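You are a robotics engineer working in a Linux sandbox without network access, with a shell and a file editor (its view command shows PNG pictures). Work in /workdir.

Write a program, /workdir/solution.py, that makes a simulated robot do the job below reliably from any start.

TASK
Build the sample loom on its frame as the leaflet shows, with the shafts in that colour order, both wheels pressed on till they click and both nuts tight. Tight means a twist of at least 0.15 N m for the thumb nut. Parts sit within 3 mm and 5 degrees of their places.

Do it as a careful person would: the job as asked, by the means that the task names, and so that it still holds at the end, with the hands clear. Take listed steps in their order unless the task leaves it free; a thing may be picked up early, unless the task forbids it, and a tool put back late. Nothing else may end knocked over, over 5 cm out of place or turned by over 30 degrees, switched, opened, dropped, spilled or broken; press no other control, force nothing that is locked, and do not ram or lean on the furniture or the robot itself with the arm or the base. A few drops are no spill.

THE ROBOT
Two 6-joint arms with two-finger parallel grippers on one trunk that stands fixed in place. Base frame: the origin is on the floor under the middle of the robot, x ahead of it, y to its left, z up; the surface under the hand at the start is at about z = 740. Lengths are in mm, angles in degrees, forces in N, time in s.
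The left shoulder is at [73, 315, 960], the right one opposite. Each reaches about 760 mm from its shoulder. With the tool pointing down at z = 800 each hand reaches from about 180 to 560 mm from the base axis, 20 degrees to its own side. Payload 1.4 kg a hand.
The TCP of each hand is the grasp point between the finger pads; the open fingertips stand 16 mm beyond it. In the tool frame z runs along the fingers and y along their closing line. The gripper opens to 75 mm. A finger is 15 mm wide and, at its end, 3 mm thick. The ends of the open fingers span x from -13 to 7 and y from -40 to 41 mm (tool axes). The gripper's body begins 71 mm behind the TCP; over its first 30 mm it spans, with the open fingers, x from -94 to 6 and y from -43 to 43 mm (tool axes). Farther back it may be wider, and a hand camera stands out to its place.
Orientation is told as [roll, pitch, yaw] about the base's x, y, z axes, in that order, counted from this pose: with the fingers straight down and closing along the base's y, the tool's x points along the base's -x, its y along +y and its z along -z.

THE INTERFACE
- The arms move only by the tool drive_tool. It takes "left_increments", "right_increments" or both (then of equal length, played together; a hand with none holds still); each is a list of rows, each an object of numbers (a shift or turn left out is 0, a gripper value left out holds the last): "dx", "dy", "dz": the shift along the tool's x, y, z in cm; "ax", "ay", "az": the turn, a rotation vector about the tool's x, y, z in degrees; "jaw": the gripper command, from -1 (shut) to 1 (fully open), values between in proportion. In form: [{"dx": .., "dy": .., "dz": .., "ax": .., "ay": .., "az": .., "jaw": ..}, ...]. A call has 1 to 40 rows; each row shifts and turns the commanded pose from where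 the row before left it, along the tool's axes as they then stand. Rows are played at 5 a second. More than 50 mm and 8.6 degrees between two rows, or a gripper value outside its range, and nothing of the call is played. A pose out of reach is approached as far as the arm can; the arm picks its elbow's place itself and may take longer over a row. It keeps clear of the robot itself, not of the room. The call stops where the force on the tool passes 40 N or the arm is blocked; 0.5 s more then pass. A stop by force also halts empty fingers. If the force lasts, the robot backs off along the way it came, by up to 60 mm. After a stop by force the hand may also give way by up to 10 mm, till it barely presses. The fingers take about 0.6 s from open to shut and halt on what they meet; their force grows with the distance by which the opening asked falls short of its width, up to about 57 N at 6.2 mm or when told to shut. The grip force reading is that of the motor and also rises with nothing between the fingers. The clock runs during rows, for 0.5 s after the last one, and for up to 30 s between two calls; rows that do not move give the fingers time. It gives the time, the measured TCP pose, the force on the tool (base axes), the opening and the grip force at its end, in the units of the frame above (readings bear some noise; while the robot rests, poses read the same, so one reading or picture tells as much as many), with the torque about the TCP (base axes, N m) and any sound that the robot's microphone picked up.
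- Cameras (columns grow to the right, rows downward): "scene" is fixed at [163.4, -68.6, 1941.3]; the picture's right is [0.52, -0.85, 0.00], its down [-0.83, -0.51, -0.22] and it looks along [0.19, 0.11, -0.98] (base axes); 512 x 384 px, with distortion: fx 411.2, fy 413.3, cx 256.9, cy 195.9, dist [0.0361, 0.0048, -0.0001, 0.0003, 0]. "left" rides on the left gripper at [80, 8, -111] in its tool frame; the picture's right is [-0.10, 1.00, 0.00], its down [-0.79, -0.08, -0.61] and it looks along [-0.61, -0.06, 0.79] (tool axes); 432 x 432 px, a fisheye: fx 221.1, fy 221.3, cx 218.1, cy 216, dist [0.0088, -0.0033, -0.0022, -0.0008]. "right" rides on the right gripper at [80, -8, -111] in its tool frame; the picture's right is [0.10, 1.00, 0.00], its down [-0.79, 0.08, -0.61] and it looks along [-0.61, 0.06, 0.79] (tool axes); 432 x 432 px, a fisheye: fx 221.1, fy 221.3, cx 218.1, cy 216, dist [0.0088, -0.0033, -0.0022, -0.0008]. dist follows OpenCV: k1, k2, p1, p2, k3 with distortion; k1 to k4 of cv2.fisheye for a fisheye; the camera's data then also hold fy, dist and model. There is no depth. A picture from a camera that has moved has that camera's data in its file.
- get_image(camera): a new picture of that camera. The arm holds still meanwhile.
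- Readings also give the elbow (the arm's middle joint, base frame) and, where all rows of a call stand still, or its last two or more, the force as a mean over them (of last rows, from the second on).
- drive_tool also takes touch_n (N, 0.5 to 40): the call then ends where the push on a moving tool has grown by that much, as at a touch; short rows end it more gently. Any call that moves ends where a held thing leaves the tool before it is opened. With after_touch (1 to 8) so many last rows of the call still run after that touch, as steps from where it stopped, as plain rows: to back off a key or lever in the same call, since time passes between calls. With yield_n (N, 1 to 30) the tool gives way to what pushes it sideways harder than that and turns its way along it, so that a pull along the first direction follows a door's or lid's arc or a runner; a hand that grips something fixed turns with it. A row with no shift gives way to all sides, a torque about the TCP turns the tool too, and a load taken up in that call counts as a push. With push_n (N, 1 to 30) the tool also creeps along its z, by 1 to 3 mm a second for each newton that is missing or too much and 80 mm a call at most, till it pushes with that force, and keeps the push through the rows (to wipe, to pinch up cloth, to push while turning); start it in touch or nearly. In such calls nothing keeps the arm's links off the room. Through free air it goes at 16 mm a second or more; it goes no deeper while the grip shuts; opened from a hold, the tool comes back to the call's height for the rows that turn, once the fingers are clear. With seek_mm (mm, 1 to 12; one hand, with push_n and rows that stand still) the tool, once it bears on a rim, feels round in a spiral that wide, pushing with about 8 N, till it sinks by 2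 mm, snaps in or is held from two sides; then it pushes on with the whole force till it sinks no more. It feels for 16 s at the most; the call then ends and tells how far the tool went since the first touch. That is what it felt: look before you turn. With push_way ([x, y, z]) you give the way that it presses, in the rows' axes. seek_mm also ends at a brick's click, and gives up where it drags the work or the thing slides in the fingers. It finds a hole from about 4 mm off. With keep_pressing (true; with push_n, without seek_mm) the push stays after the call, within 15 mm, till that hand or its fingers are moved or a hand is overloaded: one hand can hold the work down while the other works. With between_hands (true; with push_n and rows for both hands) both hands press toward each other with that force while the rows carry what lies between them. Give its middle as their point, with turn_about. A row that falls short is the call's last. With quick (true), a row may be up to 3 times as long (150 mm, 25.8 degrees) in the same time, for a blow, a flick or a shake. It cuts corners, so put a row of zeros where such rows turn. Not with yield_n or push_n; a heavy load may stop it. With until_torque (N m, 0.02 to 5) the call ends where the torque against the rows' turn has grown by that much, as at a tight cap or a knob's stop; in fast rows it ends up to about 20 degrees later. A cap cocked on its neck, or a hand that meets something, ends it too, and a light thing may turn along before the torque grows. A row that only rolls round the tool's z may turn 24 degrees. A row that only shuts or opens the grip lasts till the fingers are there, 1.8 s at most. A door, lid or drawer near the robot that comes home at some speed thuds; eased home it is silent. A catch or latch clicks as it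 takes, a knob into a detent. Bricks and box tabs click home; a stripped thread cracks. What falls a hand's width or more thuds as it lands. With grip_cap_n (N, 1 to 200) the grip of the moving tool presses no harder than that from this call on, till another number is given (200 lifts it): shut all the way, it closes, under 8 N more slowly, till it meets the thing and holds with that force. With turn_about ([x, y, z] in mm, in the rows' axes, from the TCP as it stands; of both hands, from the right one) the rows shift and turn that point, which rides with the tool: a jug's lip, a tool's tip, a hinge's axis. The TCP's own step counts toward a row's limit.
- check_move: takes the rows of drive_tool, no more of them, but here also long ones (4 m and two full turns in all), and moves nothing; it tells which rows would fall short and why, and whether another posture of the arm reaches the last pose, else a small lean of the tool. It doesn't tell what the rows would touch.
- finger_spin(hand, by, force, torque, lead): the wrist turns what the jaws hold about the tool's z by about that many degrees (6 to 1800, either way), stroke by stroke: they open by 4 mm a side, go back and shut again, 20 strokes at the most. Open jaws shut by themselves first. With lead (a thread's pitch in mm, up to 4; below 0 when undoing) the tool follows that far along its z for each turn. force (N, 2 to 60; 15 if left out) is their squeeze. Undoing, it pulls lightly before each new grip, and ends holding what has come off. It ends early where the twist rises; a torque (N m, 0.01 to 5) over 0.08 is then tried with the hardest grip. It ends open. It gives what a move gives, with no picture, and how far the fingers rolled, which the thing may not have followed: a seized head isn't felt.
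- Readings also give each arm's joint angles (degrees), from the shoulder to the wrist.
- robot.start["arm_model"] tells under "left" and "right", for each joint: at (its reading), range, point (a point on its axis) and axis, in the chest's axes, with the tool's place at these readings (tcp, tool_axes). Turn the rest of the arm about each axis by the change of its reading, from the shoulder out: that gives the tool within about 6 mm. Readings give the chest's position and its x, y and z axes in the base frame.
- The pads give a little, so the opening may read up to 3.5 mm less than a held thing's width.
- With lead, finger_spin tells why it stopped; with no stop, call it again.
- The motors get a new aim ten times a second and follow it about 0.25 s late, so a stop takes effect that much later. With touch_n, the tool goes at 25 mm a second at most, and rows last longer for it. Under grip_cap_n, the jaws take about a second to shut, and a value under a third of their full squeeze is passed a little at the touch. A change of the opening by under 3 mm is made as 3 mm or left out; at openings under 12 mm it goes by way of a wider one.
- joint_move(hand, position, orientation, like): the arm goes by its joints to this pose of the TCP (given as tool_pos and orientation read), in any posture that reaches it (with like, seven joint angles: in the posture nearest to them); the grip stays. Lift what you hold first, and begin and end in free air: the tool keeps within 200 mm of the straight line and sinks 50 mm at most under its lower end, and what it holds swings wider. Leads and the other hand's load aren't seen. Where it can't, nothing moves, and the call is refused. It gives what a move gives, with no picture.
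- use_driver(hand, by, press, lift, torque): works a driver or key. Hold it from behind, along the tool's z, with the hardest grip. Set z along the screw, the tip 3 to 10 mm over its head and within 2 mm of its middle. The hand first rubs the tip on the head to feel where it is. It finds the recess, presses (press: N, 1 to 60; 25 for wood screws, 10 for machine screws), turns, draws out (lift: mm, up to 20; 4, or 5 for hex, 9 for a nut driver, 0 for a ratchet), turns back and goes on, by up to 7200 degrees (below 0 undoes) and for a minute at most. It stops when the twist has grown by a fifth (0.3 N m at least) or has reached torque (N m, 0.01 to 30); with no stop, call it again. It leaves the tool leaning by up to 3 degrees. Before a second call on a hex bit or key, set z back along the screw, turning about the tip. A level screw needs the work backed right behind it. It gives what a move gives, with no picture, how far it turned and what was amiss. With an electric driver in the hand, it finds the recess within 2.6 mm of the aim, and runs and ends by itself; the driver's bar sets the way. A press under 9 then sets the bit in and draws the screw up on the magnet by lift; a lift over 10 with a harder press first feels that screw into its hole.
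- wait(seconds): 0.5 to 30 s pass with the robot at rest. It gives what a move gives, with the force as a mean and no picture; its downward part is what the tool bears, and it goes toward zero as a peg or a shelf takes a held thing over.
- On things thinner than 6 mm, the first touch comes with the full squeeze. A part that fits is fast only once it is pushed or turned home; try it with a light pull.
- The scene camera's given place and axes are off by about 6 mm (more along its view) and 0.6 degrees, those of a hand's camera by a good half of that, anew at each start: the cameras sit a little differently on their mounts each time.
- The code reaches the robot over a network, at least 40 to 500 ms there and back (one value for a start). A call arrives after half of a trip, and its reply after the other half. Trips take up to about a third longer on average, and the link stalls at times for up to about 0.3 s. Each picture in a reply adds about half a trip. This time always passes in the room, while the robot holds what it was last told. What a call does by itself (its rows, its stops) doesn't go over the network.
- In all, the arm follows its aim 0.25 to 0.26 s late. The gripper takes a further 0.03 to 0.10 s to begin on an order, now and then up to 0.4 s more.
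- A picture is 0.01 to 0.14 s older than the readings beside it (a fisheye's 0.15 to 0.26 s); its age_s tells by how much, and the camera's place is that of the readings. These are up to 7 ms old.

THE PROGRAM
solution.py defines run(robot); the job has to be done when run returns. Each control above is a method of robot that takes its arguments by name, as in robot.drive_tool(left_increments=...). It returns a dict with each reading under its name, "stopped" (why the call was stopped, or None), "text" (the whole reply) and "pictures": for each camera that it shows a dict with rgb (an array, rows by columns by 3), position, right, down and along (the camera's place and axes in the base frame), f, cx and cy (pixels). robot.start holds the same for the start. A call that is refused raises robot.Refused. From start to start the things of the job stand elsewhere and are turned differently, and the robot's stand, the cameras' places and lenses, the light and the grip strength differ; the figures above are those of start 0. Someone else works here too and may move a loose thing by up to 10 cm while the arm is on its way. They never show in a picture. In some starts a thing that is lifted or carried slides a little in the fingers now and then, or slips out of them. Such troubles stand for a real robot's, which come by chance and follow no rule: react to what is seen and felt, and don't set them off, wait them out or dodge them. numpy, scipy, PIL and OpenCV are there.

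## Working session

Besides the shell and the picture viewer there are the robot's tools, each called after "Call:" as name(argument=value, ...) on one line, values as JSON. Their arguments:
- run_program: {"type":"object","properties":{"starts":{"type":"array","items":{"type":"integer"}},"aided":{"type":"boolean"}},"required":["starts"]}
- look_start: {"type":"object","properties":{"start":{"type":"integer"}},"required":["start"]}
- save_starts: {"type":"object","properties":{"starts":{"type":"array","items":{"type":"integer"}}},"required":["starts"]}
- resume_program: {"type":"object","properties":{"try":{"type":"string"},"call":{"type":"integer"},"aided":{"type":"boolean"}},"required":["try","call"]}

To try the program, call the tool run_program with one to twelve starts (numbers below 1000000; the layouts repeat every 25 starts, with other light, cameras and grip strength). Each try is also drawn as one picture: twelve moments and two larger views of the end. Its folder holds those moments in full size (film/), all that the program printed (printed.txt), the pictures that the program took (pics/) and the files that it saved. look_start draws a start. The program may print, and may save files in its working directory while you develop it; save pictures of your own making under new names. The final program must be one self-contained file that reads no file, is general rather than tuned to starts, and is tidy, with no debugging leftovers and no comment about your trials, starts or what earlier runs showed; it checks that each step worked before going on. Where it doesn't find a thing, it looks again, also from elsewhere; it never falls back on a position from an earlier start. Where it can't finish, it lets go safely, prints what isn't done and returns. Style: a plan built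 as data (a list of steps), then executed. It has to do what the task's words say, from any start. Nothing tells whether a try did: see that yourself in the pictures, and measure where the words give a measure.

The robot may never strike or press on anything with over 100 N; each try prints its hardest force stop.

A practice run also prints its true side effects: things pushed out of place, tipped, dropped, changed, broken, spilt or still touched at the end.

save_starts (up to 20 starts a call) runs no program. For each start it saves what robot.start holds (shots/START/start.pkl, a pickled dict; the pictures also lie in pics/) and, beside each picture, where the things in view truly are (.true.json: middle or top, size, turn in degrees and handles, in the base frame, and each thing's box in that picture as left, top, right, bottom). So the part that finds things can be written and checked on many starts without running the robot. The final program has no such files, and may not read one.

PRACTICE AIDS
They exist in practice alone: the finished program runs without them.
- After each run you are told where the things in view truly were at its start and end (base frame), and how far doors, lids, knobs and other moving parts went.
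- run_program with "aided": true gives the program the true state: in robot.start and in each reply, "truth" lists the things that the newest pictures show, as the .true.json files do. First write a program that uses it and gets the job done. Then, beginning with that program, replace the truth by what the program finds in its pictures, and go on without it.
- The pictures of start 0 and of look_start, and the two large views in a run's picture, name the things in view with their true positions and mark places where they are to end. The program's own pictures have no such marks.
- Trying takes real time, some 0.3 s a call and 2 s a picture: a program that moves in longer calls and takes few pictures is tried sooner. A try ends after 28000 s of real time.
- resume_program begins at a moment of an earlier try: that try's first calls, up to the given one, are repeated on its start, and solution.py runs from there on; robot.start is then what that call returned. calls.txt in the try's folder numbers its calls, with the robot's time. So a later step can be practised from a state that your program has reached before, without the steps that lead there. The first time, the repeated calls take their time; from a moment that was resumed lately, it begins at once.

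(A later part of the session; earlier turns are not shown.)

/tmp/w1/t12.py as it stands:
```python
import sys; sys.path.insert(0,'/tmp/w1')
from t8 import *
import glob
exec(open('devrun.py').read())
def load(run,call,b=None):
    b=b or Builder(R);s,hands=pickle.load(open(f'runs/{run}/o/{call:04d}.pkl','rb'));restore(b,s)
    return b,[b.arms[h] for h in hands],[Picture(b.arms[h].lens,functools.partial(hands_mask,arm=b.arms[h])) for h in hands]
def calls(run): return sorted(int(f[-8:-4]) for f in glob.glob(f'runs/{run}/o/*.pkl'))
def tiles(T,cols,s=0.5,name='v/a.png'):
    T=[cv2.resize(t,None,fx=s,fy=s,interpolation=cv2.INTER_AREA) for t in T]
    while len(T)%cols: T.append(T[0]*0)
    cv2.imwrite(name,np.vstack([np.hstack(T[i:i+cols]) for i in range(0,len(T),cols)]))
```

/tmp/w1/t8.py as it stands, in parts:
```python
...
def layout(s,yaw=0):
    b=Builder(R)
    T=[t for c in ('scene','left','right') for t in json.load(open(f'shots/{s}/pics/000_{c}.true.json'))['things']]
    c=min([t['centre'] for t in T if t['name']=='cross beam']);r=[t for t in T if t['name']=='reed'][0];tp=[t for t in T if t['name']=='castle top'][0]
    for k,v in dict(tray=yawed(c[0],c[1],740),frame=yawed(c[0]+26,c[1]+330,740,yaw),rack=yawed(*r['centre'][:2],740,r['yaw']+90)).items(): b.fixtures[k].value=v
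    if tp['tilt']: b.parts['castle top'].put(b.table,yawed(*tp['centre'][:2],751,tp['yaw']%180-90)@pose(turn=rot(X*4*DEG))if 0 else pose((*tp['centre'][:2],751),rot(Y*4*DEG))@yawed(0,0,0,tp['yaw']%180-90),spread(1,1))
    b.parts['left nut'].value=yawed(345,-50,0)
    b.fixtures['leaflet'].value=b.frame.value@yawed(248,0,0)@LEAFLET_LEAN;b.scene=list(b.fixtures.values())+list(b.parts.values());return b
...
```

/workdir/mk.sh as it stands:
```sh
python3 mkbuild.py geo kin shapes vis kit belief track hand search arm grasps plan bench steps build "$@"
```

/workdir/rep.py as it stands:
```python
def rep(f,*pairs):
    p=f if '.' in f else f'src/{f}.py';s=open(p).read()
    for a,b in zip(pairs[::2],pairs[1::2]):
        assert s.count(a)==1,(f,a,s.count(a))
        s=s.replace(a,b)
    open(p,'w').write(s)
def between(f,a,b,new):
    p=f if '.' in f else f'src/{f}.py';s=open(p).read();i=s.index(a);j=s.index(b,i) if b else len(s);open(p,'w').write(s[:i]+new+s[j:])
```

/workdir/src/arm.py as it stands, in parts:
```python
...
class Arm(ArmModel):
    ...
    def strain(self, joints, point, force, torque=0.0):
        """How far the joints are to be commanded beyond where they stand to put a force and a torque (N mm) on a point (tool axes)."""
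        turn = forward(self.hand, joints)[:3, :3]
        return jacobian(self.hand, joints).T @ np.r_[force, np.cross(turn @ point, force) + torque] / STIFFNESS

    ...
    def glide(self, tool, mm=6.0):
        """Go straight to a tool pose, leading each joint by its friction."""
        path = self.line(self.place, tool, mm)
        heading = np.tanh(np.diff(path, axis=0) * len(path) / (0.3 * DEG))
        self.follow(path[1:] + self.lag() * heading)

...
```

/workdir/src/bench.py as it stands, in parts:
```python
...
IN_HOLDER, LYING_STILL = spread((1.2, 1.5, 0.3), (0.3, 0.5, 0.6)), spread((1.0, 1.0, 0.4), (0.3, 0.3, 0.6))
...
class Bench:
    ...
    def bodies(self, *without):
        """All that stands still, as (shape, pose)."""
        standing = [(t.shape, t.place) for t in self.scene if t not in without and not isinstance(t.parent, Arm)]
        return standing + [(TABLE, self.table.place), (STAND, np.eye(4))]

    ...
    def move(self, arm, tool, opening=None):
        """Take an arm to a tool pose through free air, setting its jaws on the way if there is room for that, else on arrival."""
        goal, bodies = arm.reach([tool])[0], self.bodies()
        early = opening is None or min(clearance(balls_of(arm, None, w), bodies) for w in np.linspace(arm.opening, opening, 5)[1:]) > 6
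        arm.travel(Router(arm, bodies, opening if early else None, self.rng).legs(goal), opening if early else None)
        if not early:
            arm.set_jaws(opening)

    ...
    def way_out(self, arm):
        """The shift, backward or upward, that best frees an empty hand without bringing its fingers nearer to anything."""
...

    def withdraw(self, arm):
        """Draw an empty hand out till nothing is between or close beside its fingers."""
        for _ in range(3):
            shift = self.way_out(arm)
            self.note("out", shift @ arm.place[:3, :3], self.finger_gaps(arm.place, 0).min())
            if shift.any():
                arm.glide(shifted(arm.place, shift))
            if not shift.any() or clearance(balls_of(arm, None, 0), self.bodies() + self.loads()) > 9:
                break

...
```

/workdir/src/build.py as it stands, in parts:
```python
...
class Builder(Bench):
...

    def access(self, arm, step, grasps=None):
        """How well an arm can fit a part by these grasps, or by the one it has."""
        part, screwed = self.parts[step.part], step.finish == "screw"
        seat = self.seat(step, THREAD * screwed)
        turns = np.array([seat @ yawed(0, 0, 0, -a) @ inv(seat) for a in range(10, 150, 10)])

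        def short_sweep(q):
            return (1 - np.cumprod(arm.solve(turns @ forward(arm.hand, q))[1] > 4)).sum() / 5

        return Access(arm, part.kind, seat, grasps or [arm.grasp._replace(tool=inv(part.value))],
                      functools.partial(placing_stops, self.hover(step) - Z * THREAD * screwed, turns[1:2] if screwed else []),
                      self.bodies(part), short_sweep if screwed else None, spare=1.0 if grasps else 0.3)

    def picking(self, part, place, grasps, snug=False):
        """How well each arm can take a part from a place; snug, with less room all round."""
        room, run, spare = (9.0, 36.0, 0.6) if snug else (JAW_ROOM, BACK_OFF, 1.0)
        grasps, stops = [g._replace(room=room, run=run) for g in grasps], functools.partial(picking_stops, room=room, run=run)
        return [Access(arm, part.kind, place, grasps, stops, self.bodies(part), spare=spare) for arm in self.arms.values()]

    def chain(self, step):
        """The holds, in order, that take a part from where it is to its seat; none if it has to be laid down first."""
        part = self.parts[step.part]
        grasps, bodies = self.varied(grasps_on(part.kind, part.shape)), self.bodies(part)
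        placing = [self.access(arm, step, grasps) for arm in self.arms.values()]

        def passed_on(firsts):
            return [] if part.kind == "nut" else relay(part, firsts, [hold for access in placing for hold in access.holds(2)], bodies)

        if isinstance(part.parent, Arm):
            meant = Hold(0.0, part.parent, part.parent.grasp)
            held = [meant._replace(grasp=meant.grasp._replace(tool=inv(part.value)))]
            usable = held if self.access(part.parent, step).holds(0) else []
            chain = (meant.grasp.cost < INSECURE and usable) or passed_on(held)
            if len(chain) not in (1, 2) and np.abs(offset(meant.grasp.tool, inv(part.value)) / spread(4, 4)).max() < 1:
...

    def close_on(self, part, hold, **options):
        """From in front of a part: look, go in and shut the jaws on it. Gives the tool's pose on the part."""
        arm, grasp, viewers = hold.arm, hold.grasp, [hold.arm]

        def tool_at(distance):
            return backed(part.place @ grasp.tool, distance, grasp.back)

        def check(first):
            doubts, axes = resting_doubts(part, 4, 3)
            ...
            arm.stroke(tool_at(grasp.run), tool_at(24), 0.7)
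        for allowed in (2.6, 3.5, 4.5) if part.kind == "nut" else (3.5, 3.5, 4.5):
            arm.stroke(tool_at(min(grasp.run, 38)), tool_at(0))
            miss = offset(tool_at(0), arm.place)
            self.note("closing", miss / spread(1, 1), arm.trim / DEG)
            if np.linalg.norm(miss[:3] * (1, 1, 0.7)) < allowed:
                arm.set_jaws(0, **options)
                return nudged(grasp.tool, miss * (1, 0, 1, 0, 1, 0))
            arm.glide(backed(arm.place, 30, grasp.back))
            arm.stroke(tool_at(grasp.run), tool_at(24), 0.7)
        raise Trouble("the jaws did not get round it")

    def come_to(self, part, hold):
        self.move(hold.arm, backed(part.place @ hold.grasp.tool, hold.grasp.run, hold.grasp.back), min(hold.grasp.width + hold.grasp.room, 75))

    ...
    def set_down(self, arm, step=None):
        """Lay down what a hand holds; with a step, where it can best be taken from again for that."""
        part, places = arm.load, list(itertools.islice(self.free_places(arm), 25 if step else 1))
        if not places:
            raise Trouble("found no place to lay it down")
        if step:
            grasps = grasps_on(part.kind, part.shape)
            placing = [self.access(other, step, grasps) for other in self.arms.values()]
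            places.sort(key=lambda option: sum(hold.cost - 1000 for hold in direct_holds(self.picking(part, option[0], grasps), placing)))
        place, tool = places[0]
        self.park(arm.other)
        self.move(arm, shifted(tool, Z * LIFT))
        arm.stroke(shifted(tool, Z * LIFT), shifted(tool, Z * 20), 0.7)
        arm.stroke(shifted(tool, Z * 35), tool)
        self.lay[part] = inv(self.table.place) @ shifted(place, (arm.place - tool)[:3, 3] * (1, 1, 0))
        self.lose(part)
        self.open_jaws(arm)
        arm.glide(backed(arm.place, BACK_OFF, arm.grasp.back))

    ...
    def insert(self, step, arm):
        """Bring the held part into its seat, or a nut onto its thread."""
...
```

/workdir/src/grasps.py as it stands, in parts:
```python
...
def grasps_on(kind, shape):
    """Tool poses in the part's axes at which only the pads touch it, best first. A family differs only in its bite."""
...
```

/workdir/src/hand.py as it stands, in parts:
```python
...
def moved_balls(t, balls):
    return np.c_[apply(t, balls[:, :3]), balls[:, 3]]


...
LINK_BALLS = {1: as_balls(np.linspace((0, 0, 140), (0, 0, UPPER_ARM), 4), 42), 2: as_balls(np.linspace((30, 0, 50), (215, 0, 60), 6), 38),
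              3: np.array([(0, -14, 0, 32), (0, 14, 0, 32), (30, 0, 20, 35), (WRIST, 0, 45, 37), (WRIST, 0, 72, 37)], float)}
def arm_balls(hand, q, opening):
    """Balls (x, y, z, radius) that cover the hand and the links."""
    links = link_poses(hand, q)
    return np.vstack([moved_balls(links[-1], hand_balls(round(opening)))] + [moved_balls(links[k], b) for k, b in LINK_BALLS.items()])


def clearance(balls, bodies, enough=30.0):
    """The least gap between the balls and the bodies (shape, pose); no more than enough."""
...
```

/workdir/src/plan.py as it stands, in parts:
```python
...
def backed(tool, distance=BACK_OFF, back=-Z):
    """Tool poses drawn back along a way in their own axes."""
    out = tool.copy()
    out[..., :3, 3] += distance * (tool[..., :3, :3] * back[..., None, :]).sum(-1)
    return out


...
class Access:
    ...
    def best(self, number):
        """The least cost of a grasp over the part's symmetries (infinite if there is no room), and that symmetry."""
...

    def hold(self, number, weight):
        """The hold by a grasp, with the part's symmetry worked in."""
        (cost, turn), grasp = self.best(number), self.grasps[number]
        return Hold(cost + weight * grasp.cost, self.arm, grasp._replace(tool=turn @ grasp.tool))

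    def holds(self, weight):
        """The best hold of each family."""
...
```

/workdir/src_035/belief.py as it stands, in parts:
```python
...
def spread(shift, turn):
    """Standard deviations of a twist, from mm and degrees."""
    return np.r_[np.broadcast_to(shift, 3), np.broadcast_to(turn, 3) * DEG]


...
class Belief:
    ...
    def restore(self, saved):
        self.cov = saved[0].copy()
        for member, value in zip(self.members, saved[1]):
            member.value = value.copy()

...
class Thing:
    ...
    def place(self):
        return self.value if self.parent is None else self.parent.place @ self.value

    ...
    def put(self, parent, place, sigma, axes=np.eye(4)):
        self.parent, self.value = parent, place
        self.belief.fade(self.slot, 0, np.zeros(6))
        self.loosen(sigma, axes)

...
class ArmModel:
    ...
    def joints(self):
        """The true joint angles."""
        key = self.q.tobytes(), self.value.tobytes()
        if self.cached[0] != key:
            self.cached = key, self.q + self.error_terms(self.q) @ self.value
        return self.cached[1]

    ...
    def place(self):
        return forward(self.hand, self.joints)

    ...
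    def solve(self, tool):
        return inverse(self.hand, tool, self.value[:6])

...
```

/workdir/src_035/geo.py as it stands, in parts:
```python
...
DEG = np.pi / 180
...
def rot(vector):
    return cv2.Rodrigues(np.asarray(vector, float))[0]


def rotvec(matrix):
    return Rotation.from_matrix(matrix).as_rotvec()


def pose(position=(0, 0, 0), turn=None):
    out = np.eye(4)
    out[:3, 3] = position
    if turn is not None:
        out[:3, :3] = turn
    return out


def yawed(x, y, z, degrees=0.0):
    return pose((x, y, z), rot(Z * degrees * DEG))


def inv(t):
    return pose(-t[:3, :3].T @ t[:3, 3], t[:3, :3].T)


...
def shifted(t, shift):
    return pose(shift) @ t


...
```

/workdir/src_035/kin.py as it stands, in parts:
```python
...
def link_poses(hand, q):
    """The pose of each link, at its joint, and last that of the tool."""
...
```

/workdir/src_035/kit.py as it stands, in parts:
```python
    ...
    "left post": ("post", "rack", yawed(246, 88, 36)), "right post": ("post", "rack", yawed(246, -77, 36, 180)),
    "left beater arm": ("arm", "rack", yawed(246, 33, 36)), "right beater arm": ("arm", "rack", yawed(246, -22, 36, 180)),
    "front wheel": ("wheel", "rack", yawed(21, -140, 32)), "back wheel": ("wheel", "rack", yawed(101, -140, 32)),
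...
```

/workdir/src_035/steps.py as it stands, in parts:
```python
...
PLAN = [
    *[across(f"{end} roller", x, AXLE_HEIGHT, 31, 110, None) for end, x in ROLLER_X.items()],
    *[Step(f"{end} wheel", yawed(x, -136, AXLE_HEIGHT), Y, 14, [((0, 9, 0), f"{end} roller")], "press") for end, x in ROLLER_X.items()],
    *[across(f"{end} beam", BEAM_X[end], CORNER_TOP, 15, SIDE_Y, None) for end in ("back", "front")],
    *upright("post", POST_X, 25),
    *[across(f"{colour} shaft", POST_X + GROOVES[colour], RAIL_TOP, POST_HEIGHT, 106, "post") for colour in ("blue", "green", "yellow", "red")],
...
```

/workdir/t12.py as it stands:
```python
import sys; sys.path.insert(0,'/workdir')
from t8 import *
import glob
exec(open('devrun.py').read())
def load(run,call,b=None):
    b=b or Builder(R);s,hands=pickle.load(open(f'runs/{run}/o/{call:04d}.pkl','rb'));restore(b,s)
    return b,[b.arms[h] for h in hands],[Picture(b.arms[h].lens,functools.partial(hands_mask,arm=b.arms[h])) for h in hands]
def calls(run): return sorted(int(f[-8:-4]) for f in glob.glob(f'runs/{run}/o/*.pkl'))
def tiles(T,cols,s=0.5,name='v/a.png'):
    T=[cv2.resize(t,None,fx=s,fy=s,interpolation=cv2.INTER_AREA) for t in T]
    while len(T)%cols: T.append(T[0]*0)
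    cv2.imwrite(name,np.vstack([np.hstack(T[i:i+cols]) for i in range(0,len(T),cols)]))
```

View /workdir/v/a.png

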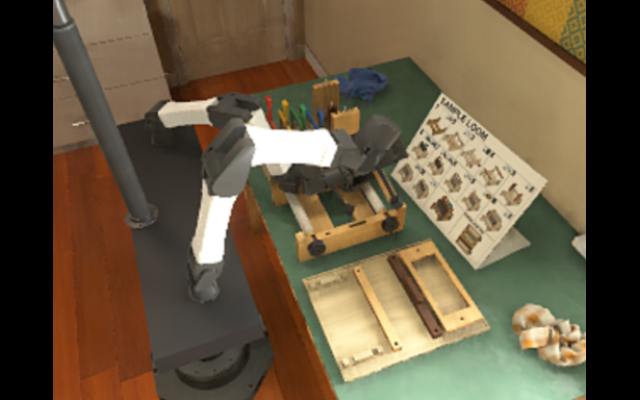

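```bash
cd /workdir; cat > /tmp/e.py <<'E'
from rep import *
rep('bench','''    def withdraw(self, arm):''','''    def drawn_back(self, arm, tool, shift):
        """A tool pose shifted back. A level hand with its wrist low over the work is tipped as well, so that the wrist rises."""
        wrist = moved_balls(link_poses(arm.hand, arm.solve(tool)[0])[3], LINK_BALLS[3])
        low = abs(tool[2, 1]) > 0.9 and clearance(wrist, self.bodies()) < 24
        tip = rot(np.cross(Z, tool[:3, 2]) * low * min(np.linalg.norm(shift), 45) / 9 * DEG)
        return pose(tool[:3, 3] + shift, tip @ tool[:3, :3])

    def withdraw(self, arm):''','arm.glide(shifted(arm.place, shift))\n            if not','arm.glide(self.drawn_back(arm, arm.place, shift))\n            if not')
rep('build','''            return backed(part.place @ grasp.tool, distance, grasp.back)
''','''            return self.short_of(part, hold, distance)
''','''            arm.glide(backed(arm.place, 30, grasp.back))
''','''            arm.glide(self.drawn_back(arm, arm.place, arm.place[:3, :3] @ grasp.back * 30))
''','''self.move(hold.arm, backed(part.place @ hold.grasp.tool, hold.grasp.run, hold.grasp.back), min(''','''self.move(hold.arm, self.short_of(part, hold, hold.grasp.run), min(''',
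'''    def close_on(self, part, hold, **options):''','''    def short_of(self, part, hold, distance):
        """The tool pose at a distance along the way in to a hold."""
        tool = part.place @ hold.grasp.tool
        return self.drawn_back(hold.arm, tool, tool[:3, :3] @ hold.grasp.back * distance)

    def close_on(self, part, hold, **options):''')
E
PYTHONPATH=. python3 /tmp/e.py; grep -h "found frame\|=== back beam\|=== front beam" -A1 runs/026_start137/log.txt | cut -c1-170 | head; cat > /tmp/d.py <<'E'
import sys; sys.path.insert(0,'/workdir')
from t12 import *
b=Builder(R)
for run,c in (('036_start402',380),('036_start403',376),('036_start417',449),('035_start322',384),('035_start313',334)):
    load(run,c,b);a=b.arms['left'];p=a.load;p.put(b.frame,inv(b.frame.place)@p.place,LYING_STILL);a.load=None;a.opening=26
    sh=b.way_out(a);t=b.drawn_back(a,a.place,sh);q,m=a.solve(t)
    print(run,sh,m,q/DEG,(inv(b.frame.place)@link_poses('left',q)[3])[:3,3],(inv(b.frame.place)@t)[:3,3])
run='036_start406';c=calls(run)[-1];load(run,c,b);p=b.parts['left beater arm'];print(c,p in b.scene,p.place,inv(b.frame.place)@p.place,b.frame.place[:3,3],b.fixtures['rack'].place,b.fixtures['rack'].shape.bounds,b.frame.shape.bounds)
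rack=b.fixtures['rack'];st=rack.value;G=grasps_on(p.kind,p.shape)
for sh in ((0,0,0),(0,40,0),(0,70,0),(0,100,0),(-50,0,0),(-90,0,0)):
    rack.value=shifted(st,np.array(sh,float))
    print(sh,[(h.arm.hand,round(h.cost,1)) for snug in (0,1) for acc in b.picking(p,p.place,G,snug) for h in sorted(acc.holds(1),key=lambda h:h.cost)[:1]])
cv2.imwrite('v/a.png',np.hstack([cv2.resize(cv2.imread(sorted(glob.glob(f'runs/{run}/film/*'))[-1]),None,fx=1.1,fy=1.1)[:432],cv2.imread(f'runs/{run}/o/{c:04d}.jpg')[:432,:432]]))
E
python3 /tmp/d.py | sed 's/  */ /g'
```

```text
036_start402 [-39.6 -5.8 1. ] 17.9848290009827 [ 48.6 73.8 70.9 -44.2 146.4 98.6] [-115.2 62.4 135.1] [105.4 -6.2 109.7]
036_start403 [-39.4 -7. 0.4] 19.506864816447457 [ 52.1 66.8 86. -52. 151.8 99.7] [-110.2 60. 136.4] [105.8 -10.9 110.5]
036_start417 [-31.8 -3.1 0.2] 25.53850411210169 [ 46.5 72.9 75.1 -51.6 141.9 95.1] [-107.5 74.9 126.9] [112.9 -5.7 110.7]
035_start322 [-40. 0.4 -0. ] 21.23849684666112 [ 47. 62.8 100. -66.4 136.3 -84.7] [-109.8 16.1 128. ] [106.7 2.7 109.3]
035_start313 [-39.5 -6.4 0.7] 18.462159074207534 [ 51.5 79.5 57.4 -35.8 150.2 99.4] [-109.2 64.5 135.8] [106.7 -9.9 109.6]
1474 True [[ 0. 0. -1. 376.7]
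 [ 0. 1. 0. 93.5]
 [ 1. -0. 0. 749.6]
 [ 0. 0. 0. 1. ]] [[ 0. 0. -1. -50.4]
 [ 0. 1. 0. 142.5]
 [ 1. -0. 0. 12.2]
 [ 0. 0. 0. 1. ]] [426.3 -49.2 737. ] [[ 1. -0. 0. 278.1]
 [ 0. 1. 0. 280.8]
 [ -0. -0. 1. 738.8]
 [ 0. 0. 0. 1. ]] [[ -27. -167.3 0. ]
 [ 303. 123.4 38. ]] [[-160. -125. 4. ]
 [ 160. 125. 114.3]]
(0, 0, 0) []
(0, 40, 0) []
(0, 70, 0) []
(0, 100, 0) []
(-50, 0, 0) []
(-90, 0, 0) []
```

View /workdir/v/a.png

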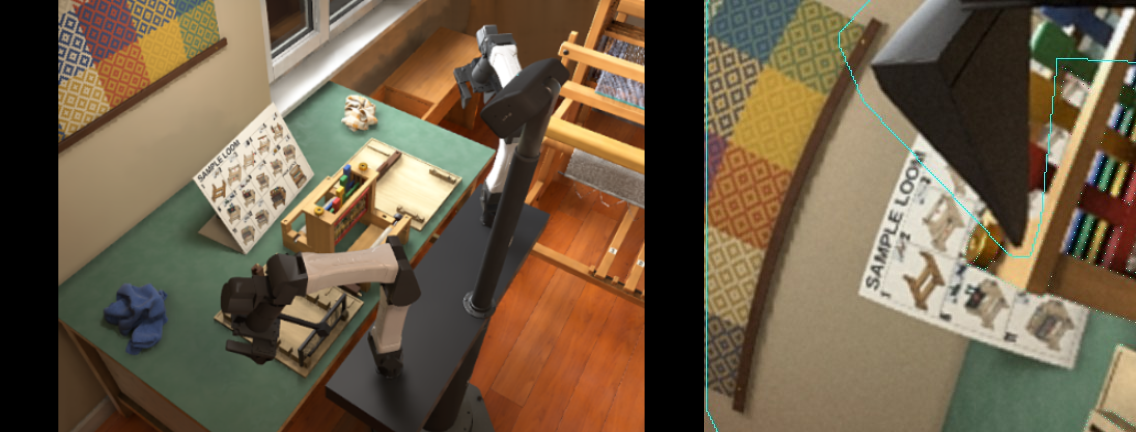

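```bash
cd /workdir; cat > /tmp/d.py <<'E'
import sys; sys.path.insert(0,'/workdir')
from t12 import *
for c in ('scene','left','right'):
    print([(t['name'],np.round(t['centre'])) for t in json.load(open(f'shots/12/pics/000_{c}.true.json'))['things'] if t['name'] in ('cross beam','reed') or 'frame' in t['name']])
for run in ('026_start137','025_start137','023_start112'):
    try:
        f=sorted(glob.glob(f'runs/{run}/cp_*.pkl'))[0];b=Builder(R);st=pickle.load(open(f,'rb'));restore(b,st[0] if isinstance(st,tuple) else st);print(run,b.frame.place[:3,3],rotvec(b.frame.place[:3,:3])/DEG,b.fixtures['tray'].place[:3,3])
    except Exception as e: print(run,repr(e)[:100])
for run in sorted(glob.glob('runs/03[456]_start*')):
    f=sorted(glob.glob(f'{run}/cp_*.pkl'))[0];b=Builder(R);st=pickle.load(open(f,'rb'))
    try: restore(b,st[0] if isinstance(st,tuple) else st);print(int(run.split('start')[1])%25,b.frame.place[:2,3].round(),round(rotvec(b.frame.place[:3,:3])[2]/DEG,1),end='; ')
    except Exception as e: pass
b=layout(12)
for st in PLAN[:4]: b.parts[st.part].put(b.frame,st.seat,spread(1,1))
st=PLAN[4];part=b.parts[st.part];G=grasps_on(part.kind,part.shape)
for arm in b.arms.values():
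    A=b.access(arm,st,G);print(arm.hand,np.isfinite(A.bound).sum())
    for n in np.flatnonzero(np.isfinite(A.bound))[:8]:
        k=A.strain[n].argmin();print(G[n].tool[:3,3],G[n].tool[:3,2],round(A.bound[n],1),[round(clearance(arm_balls(arm.hand,q,G[n].width+r),A.bodies),1) for q,r in zip(A.joints[n,k],A.rooms)],A.joints[n,k,0]/DEG)
E
python3 /tmp/d.py | sed 's/  */ /g'; grep -h -i "frame" runs/026_start137/log.txt | head -3 | cut -c1-200
```

```text
[('reed', array([283., 128., 798.])), ('cross beam', array([ 406., -530., 757.])), ('cross beam', array([ 458., -530., 757.]))]
[('reed', array([283., 128., 798.])), ('cross beam', array([ 406., -530., 757.])), ('cross beam', array([ 458., -530., 757.]))]
[('reed', array([283., 128., 798.])), ('cross beam', array([ 406., -530., 757.])), ('cross beam', array([ 458., -530., 757.]))]
026_start137 IndexError('list index out of range')
025_start137 [ 427.3 -207.8 736.6] [ 0.1 0.5 -1.4] [ 392.4 -537.2 736.5]
023_start112 [ 425.9 -207.6 734.9] [ 0. 0.6 -1.7] [ 390.2 -537. 735.5]
2 [ 477. -114.] -1.5; 6 [426. -49.] -0.3; 8 [432. -63.] -1.8; 10 [376. -1.] 0.3; 11 [ 484. -138.] 1.7; 14 [484. -50.] 0.1; 16 [ 415. -171.] -2.6; 17 [ 478. -103.] -0.1; 21 [ 427. -158.] -1.1; 23 [477. -97.] 0.4; 1 [482. -54.] -0.8; 5 [ 442. -104.] -0.9; 9 [ 431. -162.] -1.2; 13 [ 473. -147.] 0.2; 15 [ 477. -158.] -1.5; 18 [ 372. -103.] -0.4; 19 [374. -58.] -1.3; 20 [ 425. -104.] -0.6; 22 [431. 4.] 0.5; 24 [ 374. -149.] -0.5; 2 [ 478. -114.] -1.6; 3 [432. -99.] -0.4; 4 [ 381. -115.] -2.4; 6 [427. -49.] -0.4; 7 [ 430. -156.] -0.6; 8 [431. -64.] -1.9; 11 [ 485. -138.] 1.7; 17 [ 487. -107.] 0.1; 21 [ 428. -158.] -1.2; 23 [476. -97.] 0.5; left 406
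[ 1. -2.5 9. ] [1. 0. 0.] 1.4 [np.float64(1.2), np.float64(27.0), np.float64(14.8), np.float64(2.1)] [ 52.2 88.2 43.7 -41.9 142.2 90. ]
[ 0.6 -2.6 9. ] [ 1. -0.2 0. ] 0.7 [np.float64(-5.3), np.float64(22.0), np.float64(7.2), np.float64(-9.4)] [ 49.7 83.2 54.8 -48. 129.7 90. ]
[-1. 2.5 9. ] [-1. -0. 0.] 1.7 [np.float64(1.2), np.float64(27.0), np.float64(14.8), np.float64(2.1)] [ 52.2 88.2 43.7 -41.9 142.2 90. ]
[-0.6 2.6 9. ] [-1. 0.2 0. ] 1.0 [np.float64(-5.3), np.float64(22.0), np.float64(7.2), np.float64(-9.4)] [ 49.7 83.2 54.8 -48. 129.7 90. ]
[-5. -2.5 9. ] [1. 0. 0.] 1.1 [np.float64(2.1), np.float64(27.0), np.float64(14.8), np.float64(-2.6)] [ 52.7 86.9 46.6 -43.5 142.7 90. ]
[-5.4 -1.6 9. ] [ 1. -0.2 0. ] 0.6 [np.float64(-6.1), np.float64(21.8), np.float64(6.8), np.float64(-9.8)] [ 50.1 82. 57.6 -49.6 130.1 90. ]
[-5.6 -0.6 9. ] [ 0.9 -0.3 0. ] 0.5 [np.float64(-9.9), np.float64(15.3), np.float64(5.6), np.float64(-9.9)] [ 47.1 79.5 63.3 -52.8 117.1 90. ]
[ 0.1 -2.7 9. ] [ 0.9 -0.3 0. ] 0.6 [np.float64(-9.9), np.float64(10.0), np.float64(5.6), np.float64(-9.9)] [ 46.8 80.7 60.5 -51.2 116.8 90. ]
right 138
[-5.6 0.3 9. ] [ 0.9 -0.5 0. ] 1.4 [np.float64(-9.2), np.float64(4.0), np.float64(-3.8), np.float64(-9.9)] [ 29.4 64.9 100.9 -75.8 149.4 -90. ]
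[ 5.6 -0.3 9. ] [-0.9 0.5 0. ] 1.7 [np.float64(-9.2), np.float64(4.0), np.float64(-3.8), np.float64(-9.9)] [ 29.4 64.9 100.9 -75.8 149.4 -90. ]
[ 1.3 -5.4 9. ] [-0.6 0.8 0. ] 2.7 [np.float64(-3.0), np.float64(22.9), np.float64(11.0), np.float64(-6.9)] [ 28.3 62.9 107.1 -80. 168.3 90. ]
[-1.3 5.4 9. ] [ 0.6 -0.8 0. ] 2.4 [np.float64(-3.0), np.float64(22.9), np.float64(11.0), np.float64(-6.9)] [ 28.3 62.9 107.1 -80. 168.3 90. ]
[-9.9 2.8 9. ] [ 0.9 -0.5 0. ] 1.4 [np.float64(-9.4), np.float64(4.0), np.float64(0.5), np.float64(-9.9)] [ 29.9 64.6 101.6 -76.3 149.9 -90. ]
[ 9.9 -2.8 9. ] [-0.9 0.5 0. ] 1.7 [np.float64(-9.4), np.float64(4.0), np.float64(0.5), np.float64(-9.9)] [ 29.9 64.6 101.6 -76.3 149.9 -90. ]
[ 4.5 -9.3 9. ] [-0.6 0.8 0. ] 3.1 [np.float64(-2.9), np.float64(22.4), np.float64(12.4), np.float64(-9.3)] [ 29. 62.8 107.3 -80.2 169. 90. ]
[-4.5 9.3 9. ] [ 0.6 -0.8 0. ] 2.8 [np.float64(-2.9), np.float64(22.4), np.float64(12.4), np.float64(-9.3)] [ 29. 62.8 107.3 -80.2 169. 90. ]
```

```bash
cd /workdir; cat > /tmp/d.py <<'E'
import sys; sys.path.insert(0,'/workdir')
from t12 import *
b=layout(12)
for st in PLAN[:4]: b.parts[st.part].put(b.frame,st.seat,spread(1,1))
st=PLAN[4];part=b.parts[st.part];G=grasps_on(part.kind,part.shape)
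for fr in (yawed(427,-208,738,-1.5),yawed(432,-200,738,0)):
  b.frame.value=fr
  for arm in b.arms.values():
    A=b.access(arm,st,G);o=[]
    for n in np.flatnonzero(np.isfinite(A.bound)):
        k=A.strain[n].argmin();g=[round(float(clearance(arm_balls(arm.hand,q,G[n].width+r),A.bodies)),1) for q,r in zip(A.joints[n,k],A.rooms)]
        o.append((min(g),g[0],n,k,g))
    o.sort(reverse=True)
    for _,_,n,k,g in o[:10:2]:
        q=A.joints[n,k,0];t=A.turns[k]@G[n].tool
        print(arm.hand,t[:3,3],t[:3,2],round(A.bound[n],1),round(G[n].cost,1),g,q/DEG,(inv(b.frame.place)@link_poses(arm.hand,q)[3])[:3,3])
E
python3 /tmp/d.py | sed 's/  */ /g'; sed -n 8,40p src/kit.py | grep -A12 "def frame_solids"
```

```text
left [ 1. -2.5 9. ] [1. 0. 0.] 2.1 0.0 [1.2, 27.0, 14.8, 2.1] [ 53. 90.1 40. -40.2 141.5 90. ] [-62.4 99.4 109.3]
left [ 1.4 47.3 9. ] [ 1. -0.2 0. ] 2.5 0.9 [0.5, 24.3, 17.1, -0.7] [ 53.8 92. 36. -38. 132.3 -90. ] [-66.2 91.4 109.3]
left [-3.1 4.7 9. ] [ 0.9 -0.5 0. ] 1.1 0.2 [-1.9, 30.0, 15.9, 0.8] [ 52.7 86.8 47.4 -44.2 111.2 -90. ] [-66.4 107.4 109.3]
left [ 1.8 47. 9. ] [ 0.9 -0.3 0. ] 0.8 1.1 [-1.7, 30.0, 16.0, -2.3] [ 52. 83.7 54.3 -48. 120.5 -90. ] [-67.6 119.6 109.3]
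left [ 1. 92.5 9. ] [1. 0. 0.] 1.3 1.8 [-2.4, 16.0, 8.2, -2.4] [ 52.5 87.9 44.8 -42.7 141. -90. ] [-62.8 106. 109.3]
right [ 0. 40.7 21.5] [ 0. 0.5 -0.9] 3.3 3.9 [30.0, 30.0, 30.0, 30.0] [ 0.8 65.5 41.3 71.8 60. 92.7] [147.3 -80.7 317.8]
right [ 0. 42.2 18.9] [ 0. 0.5 -0.9] 3.0 1.7 [30.0, 30.0, 30.0, 30.0] [ 1. 65.6 41.8 71.2 60. 92.9] [147.1 -79.2 315.2]
right [ 0. 44.7 14.6] [ 0. 0.5 -0.9] 2.6 1.1 [30.0, 30.0, 30.0, 30.0] [ 1.3 65.7 42.6 70.1 60. 93.2] [146.9 -76.7 310.9]
right [ 0. 47.7 9.4] [ 0. 0.5 -0.9] 2.3 1.1 [25.8, 30.0, 30.0, 30.0] [ 1.6 65.8 43.5 68.9 60. 93.6] [146.7 -73.7 305.7]
right [ 0. 85.7 21.5] [ 0. 0.5 -0.9] 3.0 4.8 [11.1, 30.0, 18.7, 30.0] [ 5.8 65.6 41.3 69. 60.3 98.4] [143.6 -36.3 317.6]
left [ 1. -2.5 9. ] [1. 0. 0.] 1.7 0.0 [1.2, 27.0, 14.8, 2.1] [ 52.2 88.6 43.3 -41.9 142.2 90. ] [-61.7 100. 109.3]
left [-13.2 -45.2 9. ] [ 1. -0.2 0. ] 3.2 3.9 [0.8, 23.2, 16.2, 2.1] [ 53.4 92.8 34.2 -37. 133.4 90. ] [-64.5 86.4 109.3]
left [ 1.4 47.3 9. ] [ 1. -0.2 0. ] 1.8 0.9 [0.5, 28.0, 17.1, -0.2] [ 53.1 90.3 39.7 -40. 133.1 -90. ] [-65.4 92. 109.3]
left [-10.3 -45.7 9. ] [ 1. -0.2 0. ] 4.3 1.7 [-0.9, 21.1, 13.9, 2.1] [ 53.2 94.2 31.4 -35.5 133.2 90. ] [-61.8 85.7 109.3]
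left [ 1.8 47. 9. ] [ 0.9 -0.3 0. ] 0.7 1.1 [-1.7, 30.0, 16.0, -1.6] [ 51.2 82.6 56.6 -49.3 121.2 -90. ] [-66.9 120.2 109.3]
right [-1.3 5.4 9. ] [ 0.6 -0.8 0. ] 2.4 0.6 [-3.0, 22.9, 11.0, -6.9] [ 28.3 63.3 106.9 -80.2 168.3 90. ] [-58. 69.4 109.3]
right [ -5.1 -92.2 9. ] [0.6 0.8 0. ] 1.2 2.4 [-7.5, 8.1, 0.0, -0.7] [-18.5 66.9 95.9 -72.8 21.5 90. ] [ 0.5 -224.4 109.3]
right [ -5.6 -44.7 9. ] [ 0.9 -0.5 0. ] 3.3 1.1 [-7.7, 23.1, 7.7, -3.0] [ 24.2 63.4 106.7 -80.1 144.2 -90. ] [-46.1 46.3 109.3]
right [-12.5 -40.7 9. ] [ 0.9 -0.5 0. ] 4.2 3.9 [-7.8, 23.1, 7.6, -2.7] [ 25. 63. 108.1 -81. 145. -90. ] [-52.6 49.3 109.3]
right [-10.3 -98.4 9. ] [0.6 0.8 0. ] 1.3 4.8 [-7.9, 10.1, 0.0, 4.6] [-19.4 66.6 96.8 -73.4 20.6 90. ] [ -4.3 -229.5 109.3]
def frame_solids():
    mortises = [ARM_X + np.array(both(7.5)), POST_X + np.array(both(25.5))]
    slots = [x + np.array(both(6.5)) for x in ROLLER_X.values()]
    solids = [box("wood", x, both(101), (4, 25)) for x in ((-89.8, -30.2), (40.5, 100))]
    for s in both(1):
        y, z = (s * 101, s * 125), (52, RAIL_TOP)
        solids += [box("wood", both(160), y, (4, 52))] + [box("wood", x, y, z) for x in gaps_left(both(160), mortises + slots)]
        for x in mortises:
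            solids += [box("wood", x, s * wall, z) for wall in gaps_left((101, 125), (108.5, 117.5))]
            solids += [box("hole", x, (s * 108.5, s * 117.5), (52, RAIL_TOP - 0.1))]
        for e in both(1):
            solids += [box("wood", (e * 138, e * 160), y, (RAIL_TOP, CORNER_TOP)),
                       rod("peg", 2, (e * BEAM_X["back"], s * SIDE_Y), 3.8, (CORNER_TOP, CORNER_TOP + 14))]
```

```bash
cd /workdir; cat > /tmp/e.py <<'E'
from rep import *
rep('plan','''    def hold(self, number, weight):''','''    def possible(self):
        return any(np.isfinite(self.best(number)[0]) for number in np.flatnonzero(np.isfinite(self.bound)))

    def hold(self, number, weight):''')
rep('build','def access(self, arm, step, grasps=None):','def access(self, arm, step, grasps=None, spare=0.3):',
'short_sweep if screwed else None, spare=1.0 if grasps else 0.3)','''short_sweep if screwed else None, spare)

    def placing(self, step, grasps):
        """How well each arm can fit a part; with smaller margins if neither can keep the usual ones."""
        for spare in (1.0, 0.4):
            placing = [self.access(arm, step, grasps, spare) for arm in self.arms.values()]
            if any(access.possible() for access in placing):
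                break
        return placing''',
'placing = [self.access(arm, step, grasps) for arm in self.arms.values()]\n\n        def passed_on','placing = self.placing(step, grasps)\n\n        def passed_on',
'placing = [self.access(other, step, grasps) for other in self.arms.values()]','placing = self.placing(step, grasps)')
E
PYTHONPATH=. python3 /tmp/e.py; grep -n "self.access(" src/*.py | cut -c1-140; for r in runs/035_* runs/036_*; do grep "=== end" $r/log.txt | awk -v r=$r '{printf "%s t=%s real=%s cpu=%s; ", substr(r,6),$6,$8,$10}'; done; echo; (OMP_NUM_THREADS=1 timeout 70 python3 t8.py "[(12,0)]" "back beam" ) & OMP_NUM_THREADS=1 timeout 70 python3 mock.py m1 7 4 5 2>&1 | tail -22 | cut -c1-150; wait; cat dfull.py
```

```text
src/build.py:73:            placing = [self.access(arm, step, grasps, spare) for arm in self.arms.values()]
src/build.py:96:            usable = held if self.access(part.parent, step).holds(0) else []
src/build.py:356:        turn = self.access(arm, step).best(0)[1]
035_start301 t=3427 real=5671 cpu=240; 035_start305 t=1553 real=2609 cpu=215; 035_start309 t=3066 real=5206 cpu=245; 035_start313 t=2803 real=4985 cpu=233; 035_start315 t=3501 real=5919 cpu=250; 035_start318 t=2869 real=5105 cpu=311; 035_start319 t=1941 real=3238 cpu=206; 035_start320 t=2807 real=4938 cpu=256; 035_start322 t=2849 real=5442 cpu=313; 035_start324 t=2737 real=4704 cpu=246; 036_start402 t=3603 real=5981 cpu=302; 036_start403 t=1657 real=2644 cpu=325; 036_start404 t=3084 real=5116 cpu=257; 036_start406 t=3183 real=5265 cpu=494; 036_start407 t=2614 real=4701 cpu=296; 036_start408 t=2745 real=4679 cpu=285; 036_start411 t=898 real=1512 cpu=141; 036_start417 t=2608 real=4212 cpu=294; 036_start421 t=1178 real=2136 cpu=249; 036_start423 t=1692 real=2958 cpu=208; 
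start 12 [ 432. -200.]
   back beam r c=5.1 p=[ 0. 92. 19.] z=[ 0.  0. -1.] | l c=7.7 p=[-1.  2.  9.] z=[-1.  0.  0.] | 5
def run(robot):
    builder, undone = Dev(robot), {step.part: "not begun" for step in PLAN}
    builder.R.cap=4000
    try:
        builder.survey()
        for step in PLAN:
            undone[step.part] = builder.carry_out(step)
            if undone[step.part]:
                break
        else:
            for step in builder.review():
                built_in = step.finish or any(mate == step.part for other in PLAN for _, mate in other.mates)
                undone[step.part] = "it may not sit in its place" if built_in else builder.carry_out(step)
        builder.stand_clear()
    except TimeUp:
        log('TIME UP')
    except Exception:
        log(traceback.format_exc())
    builder.checkpoint('end')
    log('UNDONE',{k:v for k,v in undone.items() if v});print('UNDONE',{k:v for k,v in undone.items() if v})
```

```bash
cd /workdir; sed -n 1,200p mock.py | grep -n "log\|argv\|chdir" | head; tail -12 /tmp/m1/log.txt 2>/dev/null | cut -c1-150; ls -dt /tmp/m* /tmp/*/log.txt mock* 2>/dev/null | head -5; sed -i 's/cap=4000/cap=3900/' dfull.py; rm -rf src_037; cp -r src src_037; sh mk.sh main; python3 -c "import solution"; wc -l solution.py; sh mk.sh devrun.py dfull.py; python3 -c "import solution"
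```

```text
1:"""Kinematic stand-in for the robot, to exercise the program's logic offline."""
53:        log('   MOCK dropped',s.names[t],t.place[:3,3])
83:        if c<-1.5 and not s.heard and s.held[h] is None: log('   MOCK touch',h,float(c),[s.names.get(t,t.kind) for t in s.w.scene if clearance(balls_of(a),[(t.shape,t.place)])<-1],float(a.opening))
97:name,lay,first,last=sys.argv[1],*map(int,sys.argv[2:5]);opt=eval(sys.argv[5]) if len(sys.argv)>5 else {}
98:src=open('devrun.py').read();shutil.rmtree(f'runs/m_{name}',ignore_errors=True);os.makedirs(f'runs/m_{name}');m=Mock(lay,first,**opt);os.chdir(f'runs/m_{name}')
110:for st in PLAN[first:last]: log('RESULT',st.part,b.carry_out(st),'true',*w.misses(st))
112:b.stand_clear();log('END rack',w.fixtures['rack'].value[:3,3])
/tmp/w1/log.txt
mock.py
/tmp/ma.txt
/tmp/mb.txt
/tmp/mem.log
2604 solution.py
```

```bash
cd /workdir; grep -e chain -e TROUBLE -e RESULT -e closing -e ' out ' -e MOCK -e END -e Error runs/m_m1/log.txt | cut -c1-140 | tail -14; tail -2 runs/m_m1/log.txt | cut -c1-140
```

```text
   0     0s chain right c=4.3 p=[  0. -42.  19.] z=[ 0.  0. -1.] y=[1. 0. 0.] | left c=3.4 p=[-4. -3.  9.] z=[1.  0.2 0. ] y=[ 0.  0. -1.] |
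  12    21s closing [ 0.  0. -0.  0.  0. -0.] [ 0.  0. -0. -0.  0.  0.]
  16    26s chain right c=0.0 p=[ -0. -43.  19.] z=[-0.  0. -1.] y=[ 1.  0. -0.] | left c=3.4 p=[-4. -3.  9.] z=[1.  0.2 0. ] y=[ 0.  0. -1.
  31    53s closing [-0.  -0.1 -0.   0.  -0.  -0. ] [-0.  0. -0. -0. -0. -0.]
  37    59s chain left c=0.0 p=[-5. -3.  9.] z=[ 1.   0.2 -0. ] y=[-0. -0. -1.] |
  57    95s out [ -0.  -0. -40.] -8.98
RESULT back beam None true [[0. 0. 0.] [0. 0. 0.]] [0. 0.]
END rack [271. 166. 740.]
   >> jump left [-0.1 -0.1  0.1]
END rack [271. 166. 740.]
```

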